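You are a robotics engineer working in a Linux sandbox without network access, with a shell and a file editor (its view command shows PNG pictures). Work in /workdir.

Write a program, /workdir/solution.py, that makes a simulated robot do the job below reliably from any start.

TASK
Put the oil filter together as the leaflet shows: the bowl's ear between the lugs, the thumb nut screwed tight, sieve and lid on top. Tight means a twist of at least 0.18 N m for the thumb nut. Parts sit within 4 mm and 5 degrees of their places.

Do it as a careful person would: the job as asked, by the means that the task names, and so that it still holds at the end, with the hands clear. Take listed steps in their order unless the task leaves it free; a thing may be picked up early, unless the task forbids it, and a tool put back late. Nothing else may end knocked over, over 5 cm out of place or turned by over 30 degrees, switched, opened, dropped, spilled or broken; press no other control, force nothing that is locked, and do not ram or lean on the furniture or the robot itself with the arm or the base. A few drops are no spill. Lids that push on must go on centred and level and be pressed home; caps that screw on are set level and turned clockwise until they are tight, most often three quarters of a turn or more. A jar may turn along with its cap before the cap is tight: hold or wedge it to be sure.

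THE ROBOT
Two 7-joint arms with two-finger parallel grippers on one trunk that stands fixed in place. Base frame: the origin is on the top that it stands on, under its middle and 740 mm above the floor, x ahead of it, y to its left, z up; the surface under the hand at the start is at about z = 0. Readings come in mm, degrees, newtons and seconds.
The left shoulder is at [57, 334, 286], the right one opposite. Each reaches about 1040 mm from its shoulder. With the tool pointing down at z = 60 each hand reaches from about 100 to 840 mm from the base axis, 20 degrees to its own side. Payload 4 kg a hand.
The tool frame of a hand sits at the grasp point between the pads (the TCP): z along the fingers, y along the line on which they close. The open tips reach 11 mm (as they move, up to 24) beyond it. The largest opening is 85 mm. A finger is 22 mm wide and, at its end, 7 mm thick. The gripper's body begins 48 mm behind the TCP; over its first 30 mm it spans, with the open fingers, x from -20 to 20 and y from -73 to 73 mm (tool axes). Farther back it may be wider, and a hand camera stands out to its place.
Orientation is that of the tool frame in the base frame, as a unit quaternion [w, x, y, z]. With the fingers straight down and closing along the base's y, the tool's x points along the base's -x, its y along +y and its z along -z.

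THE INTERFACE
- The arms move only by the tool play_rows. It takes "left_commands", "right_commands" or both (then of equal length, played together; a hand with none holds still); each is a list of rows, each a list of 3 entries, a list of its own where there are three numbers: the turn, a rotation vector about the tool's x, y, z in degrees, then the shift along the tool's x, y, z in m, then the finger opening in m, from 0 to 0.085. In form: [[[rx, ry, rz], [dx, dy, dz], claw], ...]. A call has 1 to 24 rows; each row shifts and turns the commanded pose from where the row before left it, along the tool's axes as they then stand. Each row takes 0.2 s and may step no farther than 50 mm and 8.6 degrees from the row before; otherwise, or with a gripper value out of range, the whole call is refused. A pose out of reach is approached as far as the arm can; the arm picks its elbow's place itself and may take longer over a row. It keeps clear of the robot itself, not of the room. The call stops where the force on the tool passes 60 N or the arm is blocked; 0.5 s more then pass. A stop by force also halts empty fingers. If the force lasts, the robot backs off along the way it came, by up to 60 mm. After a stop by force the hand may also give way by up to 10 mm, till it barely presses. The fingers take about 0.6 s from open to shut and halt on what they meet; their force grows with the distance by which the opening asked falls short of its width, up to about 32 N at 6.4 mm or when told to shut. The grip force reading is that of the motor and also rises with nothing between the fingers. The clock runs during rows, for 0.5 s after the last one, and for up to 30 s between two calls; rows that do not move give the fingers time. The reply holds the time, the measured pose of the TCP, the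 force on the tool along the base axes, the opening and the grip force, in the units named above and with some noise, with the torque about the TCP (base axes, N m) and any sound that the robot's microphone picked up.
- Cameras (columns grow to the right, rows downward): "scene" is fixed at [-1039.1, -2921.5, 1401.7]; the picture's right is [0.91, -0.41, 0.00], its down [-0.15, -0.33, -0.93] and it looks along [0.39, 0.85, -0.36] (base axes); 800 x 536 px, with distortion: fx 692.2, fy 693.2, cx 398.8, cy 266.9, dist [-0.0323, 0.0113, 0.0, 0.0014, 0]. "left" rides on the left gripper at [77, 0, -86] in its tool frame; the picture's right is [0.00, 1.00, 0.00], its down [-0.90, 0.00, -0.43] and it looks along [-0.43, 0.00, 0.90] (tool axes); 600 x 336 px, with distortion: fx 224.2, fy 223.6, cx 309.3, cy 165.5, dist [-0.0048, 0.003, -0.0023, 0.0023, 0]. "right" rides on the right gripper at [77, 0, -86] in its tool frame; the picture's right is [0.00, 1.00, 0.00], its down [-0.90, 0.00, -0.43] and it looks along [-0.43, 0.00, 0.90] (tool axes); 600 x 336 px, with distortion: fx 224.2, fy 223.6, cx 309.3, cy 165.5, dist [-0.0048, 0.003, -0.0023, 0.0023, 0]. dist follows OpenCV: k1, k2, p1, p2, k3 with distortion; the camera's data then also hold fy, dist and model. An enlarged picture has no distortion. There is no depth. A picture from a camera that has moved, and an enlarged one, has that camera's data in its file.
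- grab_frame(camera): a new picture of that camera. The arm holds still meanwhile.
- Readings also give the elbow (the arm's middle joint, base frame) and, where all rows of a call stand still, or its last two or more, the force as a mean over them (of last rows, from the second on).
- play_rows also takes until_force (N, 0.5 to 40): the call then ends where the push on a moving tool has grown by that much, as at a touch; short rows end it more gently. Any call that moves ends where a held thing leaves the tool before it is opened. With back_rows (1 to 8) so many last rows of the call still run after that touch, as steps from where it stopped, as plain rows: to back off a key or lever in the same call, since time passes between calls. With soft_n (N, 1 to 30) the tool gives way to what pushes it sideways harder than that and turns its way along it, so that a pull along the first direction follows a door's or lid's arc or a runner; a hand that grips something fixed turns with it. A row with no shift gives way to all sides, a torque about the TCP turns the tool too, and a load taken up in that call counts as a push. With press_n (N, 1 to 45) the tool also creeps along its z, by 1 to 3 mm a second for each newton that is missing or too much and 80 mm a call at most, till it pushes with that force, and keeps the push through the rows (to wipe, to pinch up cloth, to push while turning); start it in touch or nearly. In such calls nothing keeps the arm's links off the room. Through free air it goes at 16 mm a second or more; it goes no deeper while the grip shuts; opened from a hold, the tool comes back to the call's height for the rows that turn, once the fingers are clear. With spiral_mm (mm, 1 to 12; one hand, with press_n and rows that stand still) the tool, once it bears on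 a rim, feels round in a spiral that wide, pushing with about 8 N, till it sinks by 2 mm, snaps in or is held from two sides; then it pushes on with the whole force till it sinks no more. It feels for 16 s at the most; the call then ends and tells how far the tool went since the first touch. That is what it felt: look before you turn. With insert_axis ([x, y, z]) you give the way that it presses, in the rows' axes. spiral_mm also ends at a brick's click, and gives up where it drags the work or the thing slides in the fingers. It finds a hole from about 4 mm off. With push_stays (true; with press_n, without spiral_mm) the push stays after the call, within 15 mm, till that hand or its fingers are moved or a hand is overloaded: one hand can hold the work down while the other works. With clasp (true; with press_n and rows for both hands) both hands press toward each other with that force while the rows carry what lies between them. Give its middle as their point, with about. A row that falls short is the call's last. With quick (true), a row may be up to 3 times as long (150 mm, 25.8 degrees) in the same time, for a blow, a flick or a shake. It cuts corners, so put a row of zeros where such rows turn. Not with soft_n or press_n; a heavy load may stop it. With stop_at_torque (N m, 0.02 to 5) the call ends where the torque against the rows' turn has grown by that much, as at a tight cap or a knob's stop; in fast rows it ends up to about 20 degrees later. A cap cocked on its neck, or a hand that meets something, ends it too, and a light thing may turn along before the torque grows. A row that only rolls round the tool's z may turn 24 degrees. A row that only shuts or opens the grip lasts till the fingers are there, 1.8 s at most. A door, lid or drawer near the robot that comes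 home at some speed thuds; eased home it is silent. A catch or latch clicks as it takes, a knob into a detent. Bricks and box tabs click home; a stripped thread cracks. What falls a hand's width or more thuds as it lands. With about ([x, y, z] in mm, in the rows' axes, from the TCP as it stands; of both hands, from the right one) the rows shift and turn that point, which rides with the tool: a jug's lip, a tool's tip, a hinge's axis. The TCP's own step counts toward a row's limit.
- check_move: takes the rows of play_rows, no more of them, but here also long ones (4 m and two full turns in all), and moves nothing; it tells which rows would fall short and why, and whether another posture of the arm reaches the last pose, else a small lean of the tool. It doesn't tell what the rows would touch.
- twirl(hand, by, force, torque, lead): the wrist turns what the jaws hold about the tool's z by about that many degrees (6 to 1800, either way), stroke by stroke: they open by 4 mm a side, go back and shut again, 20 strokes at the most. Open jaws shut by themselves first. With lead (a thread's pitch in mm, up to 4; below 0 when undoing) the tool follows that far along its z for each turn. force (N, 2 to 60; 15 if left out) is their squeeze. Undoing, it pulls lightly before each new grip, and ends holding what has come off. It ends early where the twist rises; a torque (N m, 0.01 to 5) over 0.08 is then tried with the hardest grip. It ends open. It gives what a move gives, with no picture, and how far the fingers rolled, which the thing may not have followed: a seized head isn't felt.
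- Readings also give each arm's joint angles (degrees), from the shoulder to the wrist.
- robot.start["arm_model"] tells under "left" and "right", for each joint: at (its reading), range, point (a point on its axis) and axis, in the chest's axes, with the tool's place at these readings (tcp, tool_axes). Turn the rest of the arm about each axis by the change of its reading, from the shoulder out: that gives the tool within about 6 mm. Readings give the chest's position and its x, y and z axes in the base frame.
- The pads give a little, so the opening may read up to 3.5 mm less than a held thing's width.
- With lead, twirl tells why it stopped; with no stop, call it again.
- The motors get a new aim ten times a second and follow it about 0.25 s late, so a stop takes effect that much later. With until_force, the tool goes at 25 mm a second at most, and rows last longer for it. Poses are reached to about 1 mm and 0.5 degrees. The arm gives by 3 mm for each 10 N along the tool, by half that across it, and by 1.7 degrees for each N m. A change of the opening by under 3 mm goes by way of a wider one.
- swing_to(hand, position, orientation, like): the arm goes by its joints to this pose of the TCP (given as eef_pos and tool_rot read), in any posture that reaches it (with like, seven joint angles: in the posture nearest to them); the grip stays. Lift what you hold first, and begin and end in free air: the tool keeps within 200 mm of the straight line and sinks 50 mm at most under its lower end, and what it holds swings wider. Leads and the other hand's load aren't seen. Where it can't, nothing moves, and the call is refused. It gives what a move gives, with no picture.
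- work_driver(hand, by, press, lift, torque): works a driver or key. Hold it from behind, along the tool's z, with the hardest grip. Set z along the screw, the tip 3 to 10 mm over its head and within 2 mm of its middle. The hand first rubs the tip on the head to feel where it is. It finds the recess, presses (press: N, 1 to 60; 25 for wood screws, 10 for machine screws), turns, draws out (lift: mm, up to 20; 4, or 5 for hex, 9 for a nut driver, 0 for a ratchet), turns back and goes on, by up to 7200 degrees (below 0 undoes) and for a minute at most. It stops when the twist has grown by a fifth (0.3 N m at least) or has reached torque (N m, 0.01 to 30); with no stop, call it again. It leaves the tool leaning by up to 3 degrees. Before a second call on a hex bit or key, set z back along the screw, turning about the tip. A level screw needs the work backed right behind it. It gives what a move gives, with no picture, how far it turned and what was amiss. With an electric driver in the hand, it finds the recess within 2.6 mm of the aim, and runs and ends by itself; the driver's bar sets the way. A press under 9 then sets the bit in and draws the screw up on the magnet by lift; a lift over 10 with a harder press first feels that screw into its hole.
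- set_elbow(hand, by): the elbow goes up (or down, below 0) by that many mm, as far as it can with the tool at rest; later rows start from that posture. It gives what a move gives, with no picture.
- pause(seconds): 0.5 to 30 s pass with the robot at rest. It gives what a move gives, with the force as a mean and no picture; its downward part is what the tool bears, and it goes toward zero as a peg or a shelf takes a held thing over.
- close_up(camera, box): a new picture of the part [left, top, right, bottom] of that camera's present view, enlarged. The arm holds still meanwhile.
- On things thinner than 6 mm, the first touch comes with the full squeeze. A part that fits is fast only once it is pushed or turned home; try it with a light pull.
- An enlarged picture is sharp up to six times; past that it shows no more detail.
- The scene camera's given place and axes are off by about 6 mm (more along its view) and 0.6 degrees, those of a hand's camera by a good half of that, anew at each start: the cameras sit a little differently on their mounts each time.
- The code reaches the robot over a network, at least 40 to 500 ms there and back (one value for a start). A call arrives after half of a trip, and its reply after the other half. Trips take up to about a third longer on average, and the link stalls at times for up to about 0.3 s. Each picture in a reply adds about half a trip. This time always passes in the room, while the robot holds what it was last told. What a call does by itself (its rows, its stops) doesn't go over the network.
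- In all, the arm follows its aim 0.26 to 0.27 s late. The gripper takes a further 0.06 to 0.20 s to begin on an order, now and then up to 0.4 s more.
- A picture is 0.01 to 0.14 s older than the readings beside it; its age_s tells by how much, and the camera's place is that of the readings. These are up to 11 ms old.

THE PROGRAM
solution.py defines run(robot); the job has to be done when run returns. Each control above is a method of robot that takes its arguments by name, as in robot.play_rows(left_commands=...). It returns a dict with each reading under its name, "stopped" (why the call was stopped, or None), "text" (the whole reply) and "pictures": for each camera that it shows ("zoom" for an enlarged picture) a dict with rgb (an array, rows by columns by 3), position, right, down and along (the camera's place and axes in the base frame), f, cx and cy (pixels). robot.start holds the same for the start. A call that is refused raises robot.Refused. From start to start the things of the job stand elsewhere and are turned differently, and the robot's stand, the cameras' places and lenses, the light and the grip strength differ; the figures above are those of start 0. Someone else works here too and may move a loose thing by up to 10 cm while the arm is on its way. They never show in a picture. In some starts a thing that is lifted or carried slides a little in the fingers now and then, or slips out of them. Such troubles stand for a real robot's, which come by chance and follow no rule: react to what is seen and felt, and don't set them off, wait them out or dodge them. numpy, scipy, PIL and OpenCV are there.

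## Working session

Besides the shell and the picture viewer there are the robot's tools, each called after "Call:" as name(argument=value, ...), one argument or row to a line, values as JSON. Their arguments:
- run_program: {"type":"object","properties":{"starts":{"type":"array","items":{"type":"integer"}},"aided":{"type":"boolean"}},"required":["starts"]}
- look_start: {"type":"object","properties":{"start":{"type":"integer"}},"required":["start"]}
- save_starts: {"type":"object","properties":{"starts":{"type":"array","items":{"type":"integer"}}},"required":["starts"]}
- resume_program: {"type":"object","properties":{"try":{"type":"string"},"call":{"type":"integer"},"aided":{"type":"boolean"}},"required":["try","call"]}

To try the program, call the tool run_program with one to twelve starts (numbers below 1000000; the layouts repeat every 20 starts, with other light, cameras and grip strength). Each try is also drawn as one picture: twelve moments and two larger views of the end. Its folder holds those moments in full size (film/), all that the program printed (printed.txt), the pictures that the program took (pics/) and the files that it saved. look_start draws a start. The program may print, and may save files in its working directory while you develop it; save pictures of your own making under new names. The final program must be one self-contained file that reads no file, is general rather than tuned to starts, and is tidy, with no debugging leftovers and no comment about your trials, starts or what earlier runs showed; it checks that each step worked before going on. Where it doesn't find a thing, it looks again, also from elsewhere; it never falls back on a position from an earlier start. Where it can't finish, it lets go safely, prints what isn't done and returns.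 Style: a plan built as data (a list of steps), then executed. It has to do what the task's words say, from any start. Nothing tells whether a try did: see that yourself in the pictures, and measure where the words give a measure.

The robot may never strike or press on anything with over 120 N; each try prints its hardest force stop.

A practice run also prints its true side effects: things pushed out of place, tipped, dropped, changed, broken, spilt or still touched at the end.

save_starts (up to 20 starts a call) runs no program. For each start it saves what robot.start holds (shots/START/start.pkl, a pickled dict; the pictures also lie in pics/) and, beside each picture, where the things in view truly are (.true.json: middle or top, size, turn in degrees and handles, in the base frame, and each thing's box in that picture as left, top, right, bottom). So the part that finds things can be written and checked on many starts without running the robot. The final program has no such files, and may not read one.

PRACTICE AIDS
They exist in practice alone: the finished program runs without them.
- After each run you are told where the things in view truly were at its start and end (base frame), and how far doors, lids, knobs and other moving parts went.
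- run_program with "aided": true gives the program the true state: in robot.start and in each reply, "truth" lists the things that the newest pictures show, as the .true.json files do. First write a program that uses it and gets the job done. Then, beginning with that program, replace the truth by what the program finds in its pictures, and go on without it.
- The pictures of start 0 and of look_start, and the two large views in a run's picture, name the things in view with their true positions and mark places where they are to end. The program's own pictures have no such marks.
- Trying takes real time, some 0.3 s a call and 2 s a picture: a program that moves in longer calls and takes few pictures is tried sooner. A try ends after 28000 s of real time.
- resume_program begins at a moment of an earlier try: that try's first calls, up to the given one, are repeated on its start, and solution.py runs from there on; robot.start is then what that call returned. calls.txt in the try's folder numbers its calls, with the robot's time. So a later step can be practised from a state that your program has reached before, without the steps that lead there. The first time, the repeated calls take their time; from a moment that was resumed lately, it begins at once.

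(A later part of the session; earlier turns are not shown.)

```bash
cd /workdir && ls && wc -l src/*.py && cat mk.sh && cat src/a_base.py src/b_parts.py
```

```text
__pycache__
dev.py
e1.py
e10.py
e2.py
e3.py
e4.py
e5.py
e6.py
e7.py
e8.py
e9.py
final.py
fv.py
geo.py
held.py
lg.sh
lib0.py
lib1.py
mk.sh
mont.py
mounts.pkl
pics
pv.py
runs
shots
solution.py
src
start0
sub.py
t_a.py
t_b.py
t_bias.py
t_c.py
t_cal.py
t_col.py
t_d.py
t_e.py
t_f.py
t_fit.py
t_g.py
t_lf.py
t_lf2.py
t_m.py
t_m1.py
t_n2.py
t_nut.py
t_p.py
t_rz.py
t_rz2.py
t_rz3.py
t_step.py
tab.py
v
  110 src/a_base.py
   93 src/b_parts.py
  314 src/c_view.py
  197 src/d_arm.py
  112 src/e_room.py
  556 src/f_job.py
   61 src/x_dbg.py
 1443 total
#!/bin/bash
cd /workdir; cat src/a_base.py src/b_parts.py src/c_view.py src/d_arm.py src/e_room.py src/f_job.py > final.py
if [ "$1" = final ]; then cp final.py solution.py; else cat final.py src/x_dbg.py "$@" > solution.py; fi
python3 -m py_compile solution.py
"""Assemble the oil filter as its leaflet shows.

Lengths are in mm, angles in degrees, forces in N, all in the base frame.
A part's own frame has its origin in the middle of its underside, z along its
axis and x toward its ear or handle.
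"""
from contextlib import suppress
from dataclasses import astuple, dataclass

import cv2
import numpy as np
from scipy.spatial.transform import Rotation

# ------------------------------------------------------------------ geometry

UP = np.array([0.0, 0.0, 1.0])


def turn(vector):
    """Rotation matrix of a rotation vector."""
    return cv2.Rodrigues(np.radians(np.asarray(vector, float)))[0]


def turn_vector(matrix):
    return Rotation.from_matrix(matrix).as_rotvec(degrees=True)


def unit(vector):
    return np.asarray(vector, float) / max(np.linalg.norm(vector), 1e-12)


def cross(a, b):
    return np.array([a[1] * b[2] - a[2] * b[1], a[2] * b[0] - a[0] * b[2], a[0] * b[1] - a[1] * b[0]])


def angle_between(a, b):
    return np.degrees(np.arctan2(np.linalg.norm(cross(a, b)), np.dot(a, b)))


def align(a, b):
    """The shortest rotation that takes direction a to direction b."""
    return turn(unit(cross(a, b)) * angle_between(a, b))


def level(degrees):
    """The horizontal direction with this bearing."""
    return np.array([np.cos(np.radians(degrees)), np.sin(np.radians(degrees)), 0.0])


def bearing(vector):
    return np.degrees(np.arctan2(vector[1], vector[0]))


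def wrap(degrees):
    return (degrees + 180.0) % 360.0 - 180.0


def gap(a, b):
    """Horizontal distance."""
    return float(np.hypot(a[0] - b[0], a[1] - b[1]))


class Pose:
    def __init__(self, at, axes=None):
        self.at = np.array(at, float)
        self.axes = np.eye(3) if axes is None else axes

    def __matmul__(self, other):
        return Pose(self.place(other.at), self.axes @ other.axes)

    def place(self, points):
        return np.asarray(points, float) @ self.axes.T + self.at

    def local(self, points):
        return (np.asarray(points, float) - self.at) @ self.axes

    def inverse(self):
        return Pose(-self.at @ self.axes, self.axes.T)

    def shifted(self, shift):
        return Pose(self.at + shift, self.axes)

    def raised(self, height):
        return self.shifted(UP * height)

    def spun(self, degrees):
        return Pose(self.at, self.axes @ turn([0, 0, degrees]))

    def levelled(self, height):
        """Set upright, about the point at this height on the axis."""
        return Pose(self.place([0, 0, height]) - UP * height, align(self.axis, UP) @ self.axes)

    @property
    def axis(self):
        return self.axes[:, 2]

    @property
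    def tilt(self):
        return angle_between(self.axis, UP)

    @property
    def spin(self):
        return bearing(self.axes[:, 0])


def hanging(heading, lean=0.0):
    """Tool axes: fingers down, camera toward `heading`, the tips leant toward the camera's side."""
    return turn([0, 0, heading]) @ np.diag([1.0, -1.0, -1.0]) @ turn([0, lean, 0])


# --------------------------------------------------------------------- parts

def ring(radius, z, gate=(0, 0, 0), flutes=0.0, count=None):
    """Edge samples of a circle: point, tangent and gate.

    A gate (side, radius, z) hides a sample unless its line of sight passes
    inside (side -1) or outside (side 1) that circle.
    """
    count = count or int(np.clip(2 * radius, 24, 96))
    angle = np.linspace(0, 2 * np.pi, count, endpoint=False)
    reach = radius + flutes * np.cos(12 * angle)
    points = np.stack([reach * np.cos(angle), reach * np.sin(angle), np.full(count, z)], 1)
    along = np.roll(points, -1, 0) - np.roll(points, 1, 0)
    return np.hstack([points, along / np.linalg.norm(along, axis=1)[:, None], np.tile(gate, (count, 1))])


def holes(count, distance, radius, z, gate):
    """Edge samples of a circle of holes."""
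    hole = ring(radius, z, gate, count=6)
    return np.vstack([hole + np.r_[distance * level(360 * k / count), np.zeros(6)] for k in range(count)])


def lines(gate, *segments, step=1.0):
    """Edge samples of straight segments and of their mirror images in y."""
    rows = []
    for start, end in np.array(segments, float):
        count = int(np.linalg.norm(end - start) / step) + 1
        for mirror in ([1, 1, 1], [1, -1, 1]):
            rows.append(np.hstack([np.linspace(start, end, count) * mirror,
                                   np.tile(unit(end - start) * mirror, (count, 1)), np.tile(gate, (count, 1))]))
    return np.vstack(rows)


@dataclass(frozen=True)
class Paint:
    """Bounds on a surface's look, beside the rest of the picture."""
    shade: tuple = (0, 9)
    redness: tuple = (-6, 6)
    grain: tuple = (0, 9)


@dataclass(frozen=True, eq=False)
class Part:
    name: str
    radius: float
    height: float
    edges: tuple              # what shows from above, the outline first
    face: tuple               # radius and height at which the paint shows
    paint: Paint = Paint()
    period: float = 0.0       # the turn after which the edges repeat; 0 if they are all round
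    marker: object = None     # edges of the ear or handle, which tell how it is turned
    horns: tuple = ()         # what stands out along x: (x, radius, top)
    grip_width: float = 0.0   # what the fingers close on
    grip_z: float = 0.0       # height of the fingertips over the underside
    grip_radius: float = 0.0  # above 0: held by its wall, this far from the axis


TEAL, STEEL = Paint(redness=(-60, -6)), Paint(redness=(-6, 30))
POT = Part("oil pot", 66, 100, (ring(65.8, 99.4), ring(63.2, 99.9), ring(63, 4, (-1, 62.5, 100), count=32)),
           (48, 100), TEAL,
           marker=lines((1, 64, 100), [(72, 14.5, 111), (80, 14.5, 111)], [(72, 8.9, 111), (80, 8.9, 111)],
                        [(84, 5.5, 90), (103, 5.5, 90)]),
           horns=((74, 17, 112), (100, 14, 97), (-79, 14, 105)))
BOWL = Part("strainer bowl", 66, 82,
            (ring(61.9, 82), ring(59, 82), ring(59, 47.5, (-1, 58, 82)), ring(30, 30, (-1, 58, 82))), (48, 82), STEEL,
            marker=lines((1, 63, 82), [(68, 8, 57), (93, 8, 57)], [(94, 1, 57), (94, 7, 57)]),
            horns=((72, 11, 58), (86, 11, 58)), grip_width=3, grip_z=64, grip_radius=60.5)
FELT = Part("felt disc", 28.4, 8, (ring(28.4, 7.6), ring(5.25, 8.2)), (23, 8), Paint(shade=(0.7, 9), grain=(0, 0.08)),
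            grip_width=56, grip_z=1.5)
CARTRIDGE = Part("charcoal cartridge", 27.5, 22,
                 (ring(27.4, 21.9), ring(5.25, 22.2), ring(27.4, 0.8, (1, 28.5, 22))), (18, 22), Paint(shade=(0, 0.6)),
                 grip_width=54, grip_z=9)
PLATE = Part("pressure plate", 28.3, 13,
             (ring(28.1, 1.6, (1, 11, 13)), ring(4.75, 12.7), ring(9.8, 12.7), holes(16, 22.9, 2.15, 2, (1, 11, 13))),
             (23, 2), Paint(shade=(0.35, 9), grain=(0.02, 9)), period=22.5, grip_width=20, grip_z=3.5)
NUT = Part("thumb nut", 16, 18,
           (ring(15.25, 17.6, (-1, 18, 28), 0.72, 72), ring(4.25, 18.1), ring(14.75, 18.1, (1, 17.5, 28), 0.72, 72),
            ring(15.15, 5.5, (1, 17, 18), 0.72, 72)),
           (10, 18), Paint(redness=(14, 99)), period=30, grip_width=31, grip_z=4)
SIEVE = Part("crumb sieve", 63.5, 26,
             (ring(54.8, 26), ring(63.45, 14.5, (1, 58.5, 26)), ring(57.5, 26), ring(54.9, 2.2, (-1, 54, 26))),
             (35, 26), STEEL, grip_width=3, grip_z=15.5, grip_radius=56.2)
LID = Part("oil pot lid", 60, 37, (ring(60, 9, (1, 15, 36)), ring(13.4, 35.8)), (42, 15), TEAL,
           grip_width=27, grip_z=24)
PARTS = (LID, POT, BOWL, SIEVE, NUT, CARTRIDGE, FELT, PLATE)  # the plainest to see first

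# The leaflet leans back on its stand. Its frame lies at the middle of its foot, with x toward its back.
LEAFLET_HALF_WIDTH, LEAFLET_DEPTH, LEAFLET_HEIGHT, LEAFLET_SLOPE = 210.0, 196.0, 265.0, np.sqrt(3)
LEAFLET_EDGES = lines((0, 0, 0), [(4, 0, 6.5), (4, 210, 6.5)], [(4, 210, 6.5), (130, 210, 225)],
                      [(51, 0, 88), (51, 200, 88)], [(95, 0, 164), (95, 200, 164)], [(8, 0, 13), (130, 0, 225)],
                      [(51, 100.5, 88), (130, 100.5, 225)], step=10)
```

```bash
cd /workdir && cat src/c_view.py
```

```text
# -------------------------------------------------------------------- vision

CAMERA_ON_TOOL = Pose([77, 0, -86], turn([0, -25.5, 0]) @ turn([0, 0, 90]))


def tip_reach(opening):
    """How far the fingertips stand beyond the TCP at this opening."""
    return float(np.interp(opening, [0, 20, 30, 42, 55, 70, 85], [24.2, 24.2, 23.6, 22.3, 20.0, 16.2, 10.9]))


def box_corners(xs, ys, zs):
    return np.array([(x, y, z) for x in xs for y in ys for z in zs], float)


def finger_boxes(opening):
    """Both fingers' pads, backs and knuckles, as bounds along the tool's axes."""
    tip, half = tip_reach(opening), opening / 2
    return [((-x, x), (side * half, side * (half + thickness)), (tip - start, tip - end))
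            for side in (-1, 1) for x, thickness, start, end in ((11, 7.5, 0, 39), (8, 14.5, 5, 42), (15, 34, 41, 56))]


class View:
    """A hand camera's picture. `mount` (shift and turn) corrects the camera's given pose."""

    def __init__(self, picture, mount, opening):
        self.rgb = np.ascontiguousarray(picture["rgb"], np.uint8)
        self.lab = cv2.cvtColor(self.rgb.astype(np.float32) / 255, cv2.COLOR_RGB2Lab)
        self.smooth = cv2.GaussianBlur(self.lab, (0, 0), 0.7)
        self.sharp = edge_directions(self.smooth, 0.8)
        self.focal = np.array([picture["f"], picture.get("fy", picture["f"])], float)
        self.centre = np.array([picture["cx"], picture["cy"]], float)
        self.dist = np.array(picture.get("dist", np.zeros(5)), float)
        axes = np.array([picture[name] for name in ("right", "down", "along")], float).T
        self.given = Pose(picture["position"], Rotation.from_matrix(axes).as_matrix())
        self.tool = self.given @ CAMERA_ON_TOOL.inverse()
        self.remount(mount)
        self.free = np.zeros(self.rgb.shape[:2], np.uint8)
        self.free[3:-3, 3:-3] = 1
        self.hide_fingers(opening)
        self.typical = np.median(self.lab[self.free > 0], axis=0)

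    def remount(self, mount):
        self.camera = self.given @ Pose(mount[:3], turn(mount[3:]))

    def project(self, points):
        local = self.camera.local(points)
        depth = np.maximum(local[..., 2], 1.0)
        x, y = np.clip(local[..., 0] / depth, -4, 4), np.clip(local[..., 1] / depth, -4, 4)
        if self.dist.any():
            k1, k2, p1, p2, k3 = self.dist
            r2 = np.minimum(x * x + y * y, 4.0)
            gain = 1 + r2 * (k1 + r2 * (k2 + r2 * k3))
            x, y = (x * gain + 2 * p1 * x * y + p2 * (r2 + 2 * x * x),
                    y * gain + 2 * p2 * x * y + p1 * (r2 + 2 * y * y))
        return np.stack([x, y], -1) * self.focal + self.centre

    def scale(self, point):
        """Pixels for each mm at this point."""
        return self.focal[0] / max(self.camera.local(point)[2], 20.0)

    @staticmethod
    def read(image, pixels):
        pixels = np.asarray(pixels, np.float32)
        count = pixels.size // 2
        grid = np.resize(pixels, (count // 1024 + 1, min(count, 1024), 2))
        values = cv2.remap(image, grid, None, cv2.INTER_LINEAR).reshape((-1,) + image.shape[2:])
        return values[:count].reshape(pixels.shape[:-1] + image.shape[2:])

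    def sees(self, pixels):
        return self.read(self.free, pixels) > 0

    def hide(self, points):
        """Mask what lies behind the convex body with these corners."""
        cv2.fillConvexPoly(self.free, cv2.convexHull(np.round(self.project(points)).astype(np.int32)), 0)
        self.layers = {}

    def hide_part(self, part, pose):
        self.hide(pose.place(np.vstack([ring(part.radius + 1, z)[:, :3] for z in (0, part.height)])))

    def hide_fingers(self, opening):
        for box in finger_boxes(opening):
            self.hide(self.tool.place(box_corners(*[(min(span) - 1.5, max(span) + 1.5) for span in box])))
        for side in (-1, 1):
            knuckle = box_corners((-20, 20), side * (opening / 2 + np.array([1, 36])), [tip_reach(opening) - 46])
            self.hide(self.tool.place(np.vstack([knuckle, box_corners((-20, 20), (side * 5, side * 75), [-75])])))
        self.hide(self.tool.place(box_corners((-21, 21), (-24, 24), (-47, -75))))

    def directions(self, blur):
        """Edge strength (0 to 1) times the cosine and sine of twice the edge's direction."""
        if blur not in self.layers:
            self.layers[blur] = cv2.GaussianBlur(self.sharp * self.free[..., None], (0, 0), blur)
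        return self.layers[blur]


def edge_directions(lab, faint):
    """Only sharp edges count, so shadows and highlights mostly drop out."""
    gx = cv2.Scharr(lab, cv2.CV_32F, 1, 0) / 32
    gy = cv2.Scharr(lab, cv2.CV_32F, 0, 1) / 32
    power = (gx * gx + gy * gy).sum(2) + 1e-6
    slope = np.sqrt(power)
    ridge = np.maximum(slope - cv2.morphologyEx(slope, cv2.MORPH_OPEN, np.ones((5, 5), np.uint8)), 0) ** 2
    strength = ridge / (cv2.dilate(ridge, np.ones((3, 3), np.uint8)) + faint ** 2)
    return np.dstack([(gx * gx - gy * gy).sum(2), (2 * gx * gy).sum(2)]) * (strength / power)[..., None]


def unhidden(view, edges, pose):
    """Which edge samples the part itself leaves in sight."""
    eye = pose.local(view.camera.at)
    points, side, radius, z = edges[:, :3], edges[:, 6], edges[:, 7], edges[:, 8]
    share = (z - points[:, 2]) / np.maximum(eye[2] - points[:, 2], 1.0)
    crossing = points[:, :2] + share[:, None] * (eye[:2] - points[:, :2])
    return side * (np.linalg.norm(crossing, axis=1) - radius) >= 0


def spread_out(points, at, axes):
    """The points as each of many poses places them."""
    return at[:, None] + points @ axes.transpose(0, 2, 1)


def edge_scores(view, edges, at, axes, blur):
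    """How well each of many poses lays the edges on the picture's edges."""
    points = spread_out(edges[:, :3], at, axes)
    pixels = view.project(points)
    along = view.project(points + edges[:, 3:6] @ axes.transpose(0, 2, 1)) - pixels
    dx, dy = along[..., 0], along[..., 1]
    found = view.read(view.directions(blur), pixels)
    return ((found[..., 0] * (dy * dy - dx * dx) - found[..., 1] * 2 * dx * dy) / (dx * dx + dy * dy + 1e-9)).mean(1)


def trace(view, edges, pose, reach):
    """The picture's nearest edge, within `reach` pixels, for each sample in sight."""
    pixels = view.project(pose.place(edges[:, :3]))
    along = view.project(pose.place(edges[:, :3] + edges[:, 3:6])) - pixels
    along /= np.linalg.norm(along, axis=1)[:, None] + 1e-9
    normal = along[:, ::-1] * [-1, 1]
    steps = np.arange(-reach - 0.75, reach + 0.76, 0.25)
    line = pixels[:, None] + steps[None, :, None] * normal[:, None]
    profile = sum(view.read(view.smooth, line + k * along[:, None]) for k in (-1.5, 0, 1.5)) / 3
    slope = np.linalg.norm(profile[:, 4:] - profile[:, :-4], axis=2)
    offsets = steps[3:-3]
    peak = (slope[:, 1:-1] >= slope[:, :-2]) & (slope[:, 1:-1] > slope[:, 2:])
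    best = np.argmax(peak * np.sqrt(slope[:, 1:-1]) * (1 - 0.6 * (offsets / (reach + 0.1)) ** 2), 1)
    row = np.arange(len(edges))
    before, top, after = slope[row, best], slope[row, best + 1], slope[row, best + 2]
    offset = offsets[best] + 0.125 * np.clip((after - before) / np.maximum(2 * top - before - after, 1e-6), -1, 1)
    in_sight = view.sees(pixels) & unhidden(view, edges, pose)
    return pixels + offset[:, None] * normal, normal, in_sight, in_sight & peak[row, best] & (top > 1.0)


@dataclass
class Fit:
    pose: Pose
    support: float  # share of the edges in sight that the picture confirms
    seen: float     # share of the edges in sight


def descend(misses, start, tolerance, rounds=4):
    """Robust least squares, tied weakly to zero. `misses` takes a stack of parameter vectors."""
    best, probes = start, np.vstack([np.zeros(len(start)), 1e-3 * np.eye(len(start))])
    for _ in range(rounds):
        values = misses(best + probes)
        slopes = (values[1:] - values[0]) / 1e-3
        weighted = slopes / (tolerance ** 2 + values[0] ** 2)
        best = best - np.linalg.solve(weighted @ slopes.T + 0.5 * np.eye(len(best)), weighted @ values[0] + 0.5 * best)
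    return best


def fit_edges(view, edges, guess, spread, frame=np.eye(3)):
    """Fit a part's pose. `spread` holds the doubt in the guess: three shifts and three turns in `frame`."""
    spread = np.array(spread, float)
    free = spread > 0
    pivot = guess.place([0, 0, edges[:, 2].max()])
    scale = view.scale(pivot)

    def posed(changes):
        full = np.zeros((len(changes), 6))
        full[:, free] = changes * spread[free]
        spins = Rotation.from_rotvec(full[:, 3:] @ frame.T, degrees=True).as_matrix()
        return pivot + full[:, :3] @ frame.T + spins @ (guess.at - pivot), spins @ guess.axes

    def pose_of(change):
        at, axes = posed(change[None])
        return Pose(at[0], axes[0])

    def settle(change):
        """Pull the edges onto the traced ones."""
        for reach in (1.5, 1.0, 0.7, 0.6):
            found, normal, in_sight, hit = trace(view, edges, pose_of(change), max(reach * scale, 1.5))

            def misses(changes):
                return ((view.project(spread_out(edges[hit, :3], *posed(changes))) - found[hit]) * normal[hit]).sum(2)

            change = descend(misses, change, max(0.15 * scale, 0.3))
        close = np.exp(-(misses(change[None])[0] / max(0.35 * scale, 0.7)) ** 4).sum()
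        seen = in_sight.sum()
        return close - 0.5 * change @ change, Fit(pose_of(change), close / max(seen, 1), seen / len(facing_us))

    facing_us = edges[unhidden(view, edges, guess)]
    sparse = facing_us[::1 + len(facing_us) // 160]
    if len(sparse) < 8:
        return Fit(guess, 0.0, 0.0)
    # Several islands of a random search narrow down on the best poses, on ever sharper edges.
    random = np.random.default_rng(0)
    islands = random.normal(size=(5, 1000, free.sum())) * np.linspace(0.6, 1.4, 5)[:, None, None]
    for blur in (1.5, 1.2, 1.0, 0.8, 0.6, 0.5, 0.4, 0.3):
        changes = islands.reshape(-1, free.sum())
        scores = edge_scores(view, sparse, *posed(changes), max(round(blur * scale * 2) / 2, 0.5))
        order = np.argsort(-(scores * (1 - 0.01 * (changes ** 2).sum(1))).reshape(5, -1), axis=1)
        best = np.take_along_axis(islands, order[:, :16, None], axis=1)
        first, second, third = (best[:, random.integers(16, size=200)] for _ in range(3))
        islands = np.hstack([best, first + 0.6 * (second - third) + random.normal(size=first.shape) * 0.04])
    return max((settle(change) for change in best[:, 0]), key=lambda result: result[0])[1]


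def fit_part(view, part, guess, spread, frame=np.eye(3)):
    """`spread` holds three shifts and two tilts."""
    return fit_edges(view, np.vstack(part.edges), guess, [*spread, part.period / 2], frame)


def fit_spin(view, part, pose, within=180.0):
    """Turn the pose about its axis till the ear or handle lies on the picture's."""
    spins = np.arange(-within, within, 0.2)
    poses = [pose.spun(spin) for spin in spins]
    scores = edge_scores(view, part.marker, np.array([p.at for p in poses]), np.array([p.axes for p in poses]),
                         max(round(view.scale(pose.at) * 0.8) / 2, 0.5))
    best = poses[int(np.argmax(scores))]
    return fit_edges(view, part.marker, best, [0, 0, 0, 0, 0, 0.3], best.axes)


def fit_mount(sightings, rim):
    """The camera's mount that best explains one ring, seen in several (view, pose) pairs, and the worst view's miss."""
    doubt = np.array([4, 4, 4, 0.5, 0.5, 0.5, 10, 10, 10, 3, 3, 0.003])
    middle = np.mean([pose.at for _, pose in sightings], 0)
    traces = [(view, *trace(view, rim, pose, 2.0)) for view, pose in sightings]

    def misses_by_view(change):
        mount, shift, tilt, growth = np.split(change * doubt, [6, 9, 11])
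        points = Pose(middle + shift, turn([*tilt, 0])).place(rim[:, :3] * (1 + growth))
        for view, found, normal, _, hit in traces:
            view.remount(mount)
            yield ((view.project(points) - found) * normal).sum(1)[hit]

    change = np.zeros(len(doubt))
    for tolerance in (3.0, 1.0, 0.4):
        change = descend(lambda changes: np.array([np.concatenate(list(misses_by_view(c))) for c in changes]),
                         change, tolerance, rounds=6)
    return (change * doubt)[:6], max(np.median(np.abs(miss)) for miss in misses_by_view(change))


def painted_as(view, part, at, axes):
    """Which of many poses lie on the part's paint."""
    pixels = view.project(spread_out(ring(*part.face, count=14)[:, :3], at, axes))
    lab, free = view.read(view.smooth, pixels), view.sees(pixels)
    share = free / np.maximum(free.sum(1, keepdims=True), 1)
    light, red = (lab[..., 0] * share).sum(1), (lab[..., 1] * share).sum(1)
    grain = (np.abs(lab[..., 0] - np.roll(lab[..., 0], 1, 1)) * share * np.roll(free, 1, 1)).sum(1) / (light + 1)
    looks = (light / view.typical[0], red - view.typical[1], grain)
    return (free.mean(1) > 0.45) & np.all([(low <= look) & (look <= high)
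                                          for look, (low, high) in zip(looks, astuple(part.paint))], axis=0)


def table_grid(step, z):
    return np.mgrid[30:760:step, -560:800:step, z:z + 1].reshape(3, -1).T.astype(float)


def likely_places(view, part, z=4.0):
    """Places where the part may stand in this picture, with their scores, the best first."""
    step = 2.0 if part is NUT else 3.0
    edges = np.vstack([edge[::len(edge) // count] for edge, count in zip(part.edges, (28, 8))])
    blur = max(round(2 * 0.7 * step * view.focal[0] / (view.camera.at[2] - part.height)) / 2, 1.0)
    grid = table_grid(step, z)
    grid = grid[view.sees(view.project(grid + UP * part.face[1]))]
    places, scores = [], []
    for at in np.array_split(grid, len(grid) // 8000 + 1):
        at = at[painted_as(view, part, at, np.eye(3)[None])] if len(at) else at
        if len(at):
            places.append(at)
            scores.append(edge_scores(view, edges, at, np.eye(3)[None], blur) * (blur + 0.5))
    found = []
    if places:
        places, scores = np.vstack(places), np.concatenate(scores)
        while len(found) < 3 and scores.max() > 0:
            best = np.argmax(scores)
            found.append((Pose(places[best]), scores[best]))
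            scores = np.where(np.linalg.norm(places - places[best], axis=1) < part.radius, 0, scores)
    return found


def fit_leaflet(view):
    """The leaflet's pose, or None."""
    def best_of(at, spins, edges, blur):
        axes = Rotation.from_rotvec(np.outer(spins, UP), degrees=True).as_matrix()
        scores = edge_scores(view, edges, at, axes, blur)
        return Pose(at[np.argmax(scores)], axes[np.argmax(scores)]), scores.max()

    grid = table_grid(8.0, 0.0)
    grid = grid[(grid[:, 0] > 300) & (np.abs(grid[:, 1] - 150) < 350)]
    steps = np.random.default_rng(0).normal(size=(1000, 4)) * [4, 4, 0, 2]
    fits = []
    for spin in range(-12, 13, 6):
        rough = best_of(grid, np.full(len(grid), spin), LEAFLET_EDGES[::3], 2.5)[0]
        fits.append(best_of(rough.at + steps[:, :3], spin + steps[:, 3], LEAFLET_EDGES, 1.0))
    pose, score = max(fits, key=lambda fit: fit[1])
    return pose if score > 0.15 else None


def clutter(view, part, grasp):
    """How much of the ground on which the fingers come down and close shows edges."""
    half = part.grip_width / 2
    zone = np.mgrid[-12:12.1:1, half + 3:half + 16:1, :1].reshape(3, -1).T
    pixels = view.project(grasp.place(np.vstack([zone, -zone]) + [0, 0, tip_reach(part.grip_width) + part.grip_z]))
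    return np.where(view.sees(pixels), np.linalg.norm(view.read(view.sharp, pixels), axis=1), 0.03).mean()
```

```bash
cd /workdir && cat src/d_arm.py src/e_room.py
```

```text
# ---------------------------------------------------------------------- arms

UPPER_ARM, FOREARM, HAND = 420.9, 314.3, 309.5
NEAREST, FARTHEST = 252.0, 728.0  # from the shoulder to the wrist
WIDEST_ROLL = 158.0
SHOULDERS = {"left": np.array([60.0, 330.0, 286.0]), "right": np.array([60.0, -330.0, 286.0])}
HAND_BOXES = (((-20, 20), (-73, 73), (-48, -78)), ((-40, 40), (-42, 42), (-78, -310)),
              ((40, 100), (-24, 24), (-76, -118)), ((-56, -30), (-25, 25), (-75, -120)),
              ((0, 82), (-45, 45), (-132, -178)))
STILL = (np.zeros(3), np.zeros(3))
SHORT = "it fell short"


class Hitch(Exception):
    """A step went wrong and is to be tried again."""


def hand_points(opening):
    """Points that fill the hand, in the tool frame."""
    return np.vstack([box_corners(*[np.linspace(a, b, int(abs(b - a) / step) + 2) for a, b in box])
                      for boxes, step in ((finger_boxes(opening), 12), (HAND_BOXES, 28)) for box in boxes])


def facing(point, distance, heading, lean, aside=0.0, up=0.0):
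    """The tool pose from which the camera sees the point, at these angles off its axis."""
    axes = hanging(heading, lean)
    sight = distance * unit([np.tan(np.radians(aside)), -np.tan(np.radians(up)), 1])
    return Pose(point - axes @ CAMERA_ON_TOOL.place(sight), axes)


class Arm:
    """One arm with its gripper and camera."""

    def __init__(self, robot, side, readings, room):
        self.robot, self.side, self.readings, self.room = robot, side, readings, room
        self.sign = 1 if side == "left" else -1
        self.shoulder = SHOULDERS[side]
        self.lens = robot.start["pictures"][side]
        self.rest = Pose([230, 600 * self.sign, 380], hanging(60 * self.sign))
        self.mount = np.zeros(6)  # of the camera, see View
        self.bias = np.zeros(3)   # of the position reading, which is less exact than the camera's
        self.opening = 85.0
        self.load = None          # the part in the fingers
        self.hold = None          # its pose in the tool frame

    def reading(self, name):
        return np.array(self.readings[f"{self.side}_{name}"], float)

    @property
    def pose(self):
        return Pose(self.reading("eef_pos") + self.bias,
                    Rotation.from_quat(np.roll(self.reading("tool_rot"), -1)).as_matrix())

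    @property
    def width(self):
        return float(self.reading("width"))

    def call(self, name, **arguments):
        try:
            reply = getattr(self.robot, name)(**arguments)
        except self.robot.Refused as refusal:
            raise Hitch(f"{name} was refused: {refusal}") from None
        self.readings.update(reply)
        return reply

    def outline(self):
        """Points of the hand and its load, in the tool frame."""
        points = [hand_points(self.width)]
        if self.load:
            points += [self.hold.place(ring(radius, z, count=24)[:, :3])
                       for radius, z in [(self.load.radius, 0), (self.load.radius / 2, 0), (self.load.radius, 20)]]
            points += [self.hold.place([[x + radius, 0, top - 5]]) for x, radius, top in self.load.horns]
        return np.vstack(points)

    def outward(self, point):
        return bearing(point - self.shoulder)

    def roll(self, pose):
        """The camera's heading, counted from the direction in which the arm reaches out."""
        upright = align(pose.axis, -UP) @ pose.axes
        return wrap(bearing(upright[:, 0]) - self.outward(pose.at))

    def elbow(self, wrist):
        """The elbow's highest place for this place of the wrist."""
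        span, out = np.linalg.norm(wrist - self.shoulder), unit(wrist - self.shoulder)
        along = np.clip((UPPER_ARM ** 2 - FOREARM ** 2 + span ** 2) / (2 * span), 0, UPPER_ARM)
        return self.shoulder + along * out + np.sqrt(UPPER_ARM ** 2 - along ** 2) * unit(UP - out[2] * out)

    def strain(self, pose):
        """0 for an easy pose, more near the joints' stops, infinite beyond them."""
        wrist = pose.place([0, 0, -HAND])
        span = np.linalg.norm(wrist - self.shoulder)
        if not NEAREST < span < FARTHEST or gap(wrist, self.shoulder) < 90:
            return np.inf
        forearm = unit(wrist - self.elbow(wrist))
        hinge = cross(forearm, pose.axis)
        bend = angle_between(forearm, pose.axis)
        twist = angle_between(hinge, cross(UP, wrist - self.shoulder))
        roll = max(angle_between(hinge, -pose.axes[:, 1]), abs(self.roll(pose)))
        if not 6 < bend < 112 or twist > 100 or roll > WIDEST_ROLL:
            return np.inf
        return (max(290 - span, span - 700, 0) / 20 + max(20 - bend, bend - 100, 0) / 10
                + max(twist - 30, 0) / 40 + max(roll - 120, 0) / 40)

    def course(self, goal):
        """Poses on the way to the goal, round the robot's posts; the wrist never rolls through its stop."""
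        start = self.pose
        last_joint = -self.sign * self.reading("joint angles")[6]
        first_roll, last_roll = last_joint + wrap(self.roll(start) - last_joint), self.roll(goal)
        first_lean, last_lean = (turn_vector(align(-UP, pose.axis)) for pose in (start, goal))
        turning = (abs(last_roll - first_roll + wrap(self.outward(goal.at) - self.outward(start.at)))
                   + np.linalg.norm(last_lean - first_lean))
        poses = []
        for share in np.linspace(0, 1, int(max(gap(start.at, goal.at) / 28, turning / 7.5)) + 2):
            at = start.at + share * (goal.at - start.at)
            for post, berth in ((np.zeros(3), 230.0), *((shoulder, 270.0) for shoulder in SHOULDERS.values())):
                berth = min(berth, gap(start.at, post) + 600 * share, gap(goal.at, post) + 600 * (1 - share))
                at[0] = max(at[0], post[0] + np.sqrt(max(berth ** 2 - (at[1] - post[1]) ** 2, 0)))
            poses.append(Pose(at, turn(first_lean + share * (last_lean - first_lean))
                              @ hanging(self.outward(at) + first_roll + share * (last_roll - first_roll))))
        return poses

    def play(self, rows, **options):
        """Play (turn, shift) rows; returns why the call was stopped, or None."""
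        commands = [[np.asarray(spin, float).tolist(), (np.asarray(shift) / 1000).tolist(), self.opening / 1000]
                    for spin, shift in rows]
        stopped = self.call("play_rows", **{f"{self.side}_commands": commands}, **options)["stopped"]
        if self.load and self.width < 0.5 * self.load.grip_width:
            lost, self.load = self.load, None
            self.room.note_fall(lost, self.pose @ self.hold)
            raise Hitch(f"the {lost.name} has left the fingers")
        return stopped

    def follow(self, goals, step=35.0, **options):
        """Go straight from pose to pose; returns why the hand stopped short, or None."""
        poses = [self.pose]
        for goal in goals:
            start = poses[-1]
            change = start.inverse() @ goal
            spin = turn_vector(change.axes)
            count = int(max(np.linalg.norm(change.at) / step, np.linalg.norm(spin) / 8.4)) + 1
            poses += [start @ Pose(share * change.at, turn(share * spin)) for share in np.arange(1, count + 1) / count]
        for first in range(0, len(poses) - 1, 24):
            stretch = poses[first:first + 25]
            changes = [a.inverse() @ b for a, b in zip(stretch, stretch[1:])]
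            stopped = self.play([(turn_vector(change.axes), change.at) for change in changes], **options)
            miss = stretch[-1].inverse() @ self.pose
            if stopped or np.linalg.norm(miss.at) > 8 or np.linalg.norm(turn_vector(miss.axes)) > 3:
                if not stopped and not options and np.linalg.norm(self.reading("wrist_force")) > 10:
                    self.play([(-turn_vector(change.axes), change.inverse().at) for change in changes[::-1]])
                    return "it met something and went back"
                return stopped or SHORT
        return None

    def move(self, *goals, step=35.0):
        stopped = self.follow(goals, step)
        if stopped == SHORT and np.linalg.norm(self.pose.at - goals[-1].at) < 20:  # a push had left the arm bent
            stopped = self.follow(goals[-1:], step)
        if stopped:
            raise Hitch(f"the {self.side} hand was held up: {stopped}")

    def feel(self, goal, step=2.0, force=5.0):
        """Go gently to the goal or to the first touch; returns whether something was touched."""
        return bool(self.follow([goal], step, until_force=force))

    def grip(self, opening):
        if opening != self.opening:
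            self.opening = float(opening)
            self.play([STILL])

    def release(self, opening):
        self.load = None
        self.grip(opening)

    def lift_elbow(self):
        if np.linalg.norm(self.reading("elbow") - self.elbow(self.pose.place([0, 0, -HAND]))) > 90:
            self.call("set_elbow", hand=self.side, by=300)

    def look(self, point=None, radius=0.0):
        """A picture, enlarged to show this radius round a point if one is given."""
        if point is None:
            picture = self.call("grab_frame", camera=self.side)["pictures"][self.side]
        else:
            lens = self.lens
            size = np.array(lens["rgb"].shape[1::-1], float)
            local = (self.pose @ CAMERA_ON_TOOL).local(point)
            depth = max(local[2], 20.0)
            span = 2 * lens["f"] * radius * np.linalg.norm(local) / depth ** 2
            half = size / 2 * np.clip(span / size[1], 1 / 5, 1)
            middle = np.clip([lens["cx"], lens["cy"]] + lens["f"] * local[:2] / depth, half, size - half)
            box = np.round(np.r_[middle - half, middle + half]).astype(int).tolist()
            picture = self.call("close_up", camera=self.side, box=box)["pictures"]["zoom"]
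        view = View(picture, self.mount, self.width)
        self.bias = view.tool.at - self.reading("eef_pos")
        return view


# ---------------------------------------------------------------------- room

# The robot's own posts and the bracket on its mast: x, y, inner radius, outer radius, top.
POSTS = ((60, 330, -99, 55, 420), (60, -330, -99, 55, 420), (0, 0, -99, 47, 420), (35, 0, -99, 36, 110))
HOLLOW = {POT: (63, 66), BOWL: (59, 62)}
WALL = 212.0  # behind the leaflet's foot


def tube_distance(points, tubes):
    x, y, inner, outer, top = np.array(tubes, float).T
    radial = np.hypot(points[:, :1] - x, points[:, 1:2] - y)
    return np.maximum(np.maximum(radial - outer, inner - radial), points[:, 2:] - top).min()


def round_posts(poses, outline):
    """The course, bent forward where the outline would pass close to the posts."""
    first, last = (tube_distance(pose.place(outline), POSTS) for pose in (poses[0], poses[-1]))
    bent = []
    for index, pose in enumerate(poses):
        berth = min(30, first + 6 * index, last + 6 * (len(poses) - 1 - index))
        while tube_distance(pose.place(outline), POSTS) < berth:
            pose = pose.shifted([5, 0, 0])
        bent.append(pose)
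    return bent


class Room:
    """What is known to stand where."""

    def __init__(self):
        self.places = {}    # part: pose
        self.homes = {}     # part: its last pose on the table
        self.pile = [POT]   # what is put together so far
        self.leaflet = None

    def put(self, part, pose):
        """Note a part's pose. The pile moves as one."""
        if part in self.pile and part in self.places:
            before = self.places[part]
            spin = pose.spin - before.spin if part.marker is not None else 0
            for other in self.pile:
                self.places[other] = self.places[other].shifted((pose.at - before.at) * [1, 1, 0]).spun(spin)
        self.places[part] = pose
        if pose.at[2] < 25:
            self.homes[part] = pose

    def add_to_pile(self, part):
        self.pile.append(part)
        if part.radius > 40:
            for other in self.pile:
                self.places[other] = Pose([*self.places[part].at[:2], self.places[other].at[2]], self.places[other].axes)

    def note_fall(self, part, pose):
        """A part that left the fingers at this pose is taken to lie straight below."""
        top = max(self.places[other].at[2] + other.height for other in self.pile)
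        on_pile = part.radius > 40 and gap(pose.at, self.places[POT].at) < 30
        self.places[part] = Pose([*pose.at[:2], top - (56 if part is BOWL else 8) if on_pile else 4.0],
                                 turn([0, 0, pose.spin]))

    def column(self, part):
        """A part as an upright tube: x, y, inner radius, outer radius, top."""
        pose = self.places[part]
        return (*pose.at[:2], *HOLLOW.get(part, (-99, part.radius)),
                pose.at[2] + part.height + part.radius * np.sin(np.radians(pose.tilt)))

    def columns(self, skip=(), leeway=0.0):
        """All parts as tubes; the pile gets more room by `leeway`."""
        rows = []
        for part, pose in self.places.items():
            if part not in skip:
                x, y, inner, outer, top = self.column(part)
                rows.append((x, y, -99, outer + leeway, top) if leeway and part in self.pile else (x, y, inner, outer, top))
                rows += [(*pose.place([x, 0, 0])[:2], -99, radius, pose.at[2] + top) for x, radius, top in part.horns]
        return rows

    def distance(self, points, columns, wall=True):
        """How far the points keep from these columns and from the leaflet."""
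        nearest = tube_distance(points, columns) if columns else np.inf
        if self.leaflet is None:
            return min(nearest, points[:, 2].min() - LEAFLET_HEIGHT)
        x, y, z = self.leaflet.local(points).T
        outside = np.max([np.abs(y) - LEAFLET_HALF_WIDTH, -x, x - LEAFLET_DEPTH, z - LEAFLET_HEIGHT,
                          (z - LEAFLET_SLOPE * x) / 2], axis=0)
        return min(nearest, outside.min(), WALL - x.max() if wall else np.inf)

    def crowding(self, points, skip=(), ample=15.0):
        """0 with ample room round the points, more with less, infinite where they would touch."""
        distance = self.distance(points, self.columns(skip) + list(POSTS))
        return 3 * max(1 - distance / ample, 0) ** 2 if distance > 1 else np.inf

    def headway(self, points, load):
        """By how much the points must be raised to pass over everything.

        A load is kept low, except near the pile, which may not be where it was last seen.
        """
        columns = self.columns([load], leeway=100.0)
        lift = max((60 if load else 130) - points[:, 2].min(), 0)
        while self.distance(points + UP * lift, columns, wall=False) < 20:
            lift += 8
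        return lift

    def mask(self, view, skip=()):
        """Hide the leaflet and the known parts in a picture."""
        if self.leaflet is not None:
            width = (-LEAFLET_HALF_WIDTH - 2, LEAFLET_HALF_WIDTH + 2)
            view.hide(self.leaflet.place(np.vstack([
                box_corners([0], width, [0]), box_corners([LEAFLET_HEIGHT / LEAFLET_SLOPE], width, [LEAFLET_HEIGHT])])))
        for part, pose in self.places.items():
            if part not in skip:
                view.hide_part(part, pose)
```

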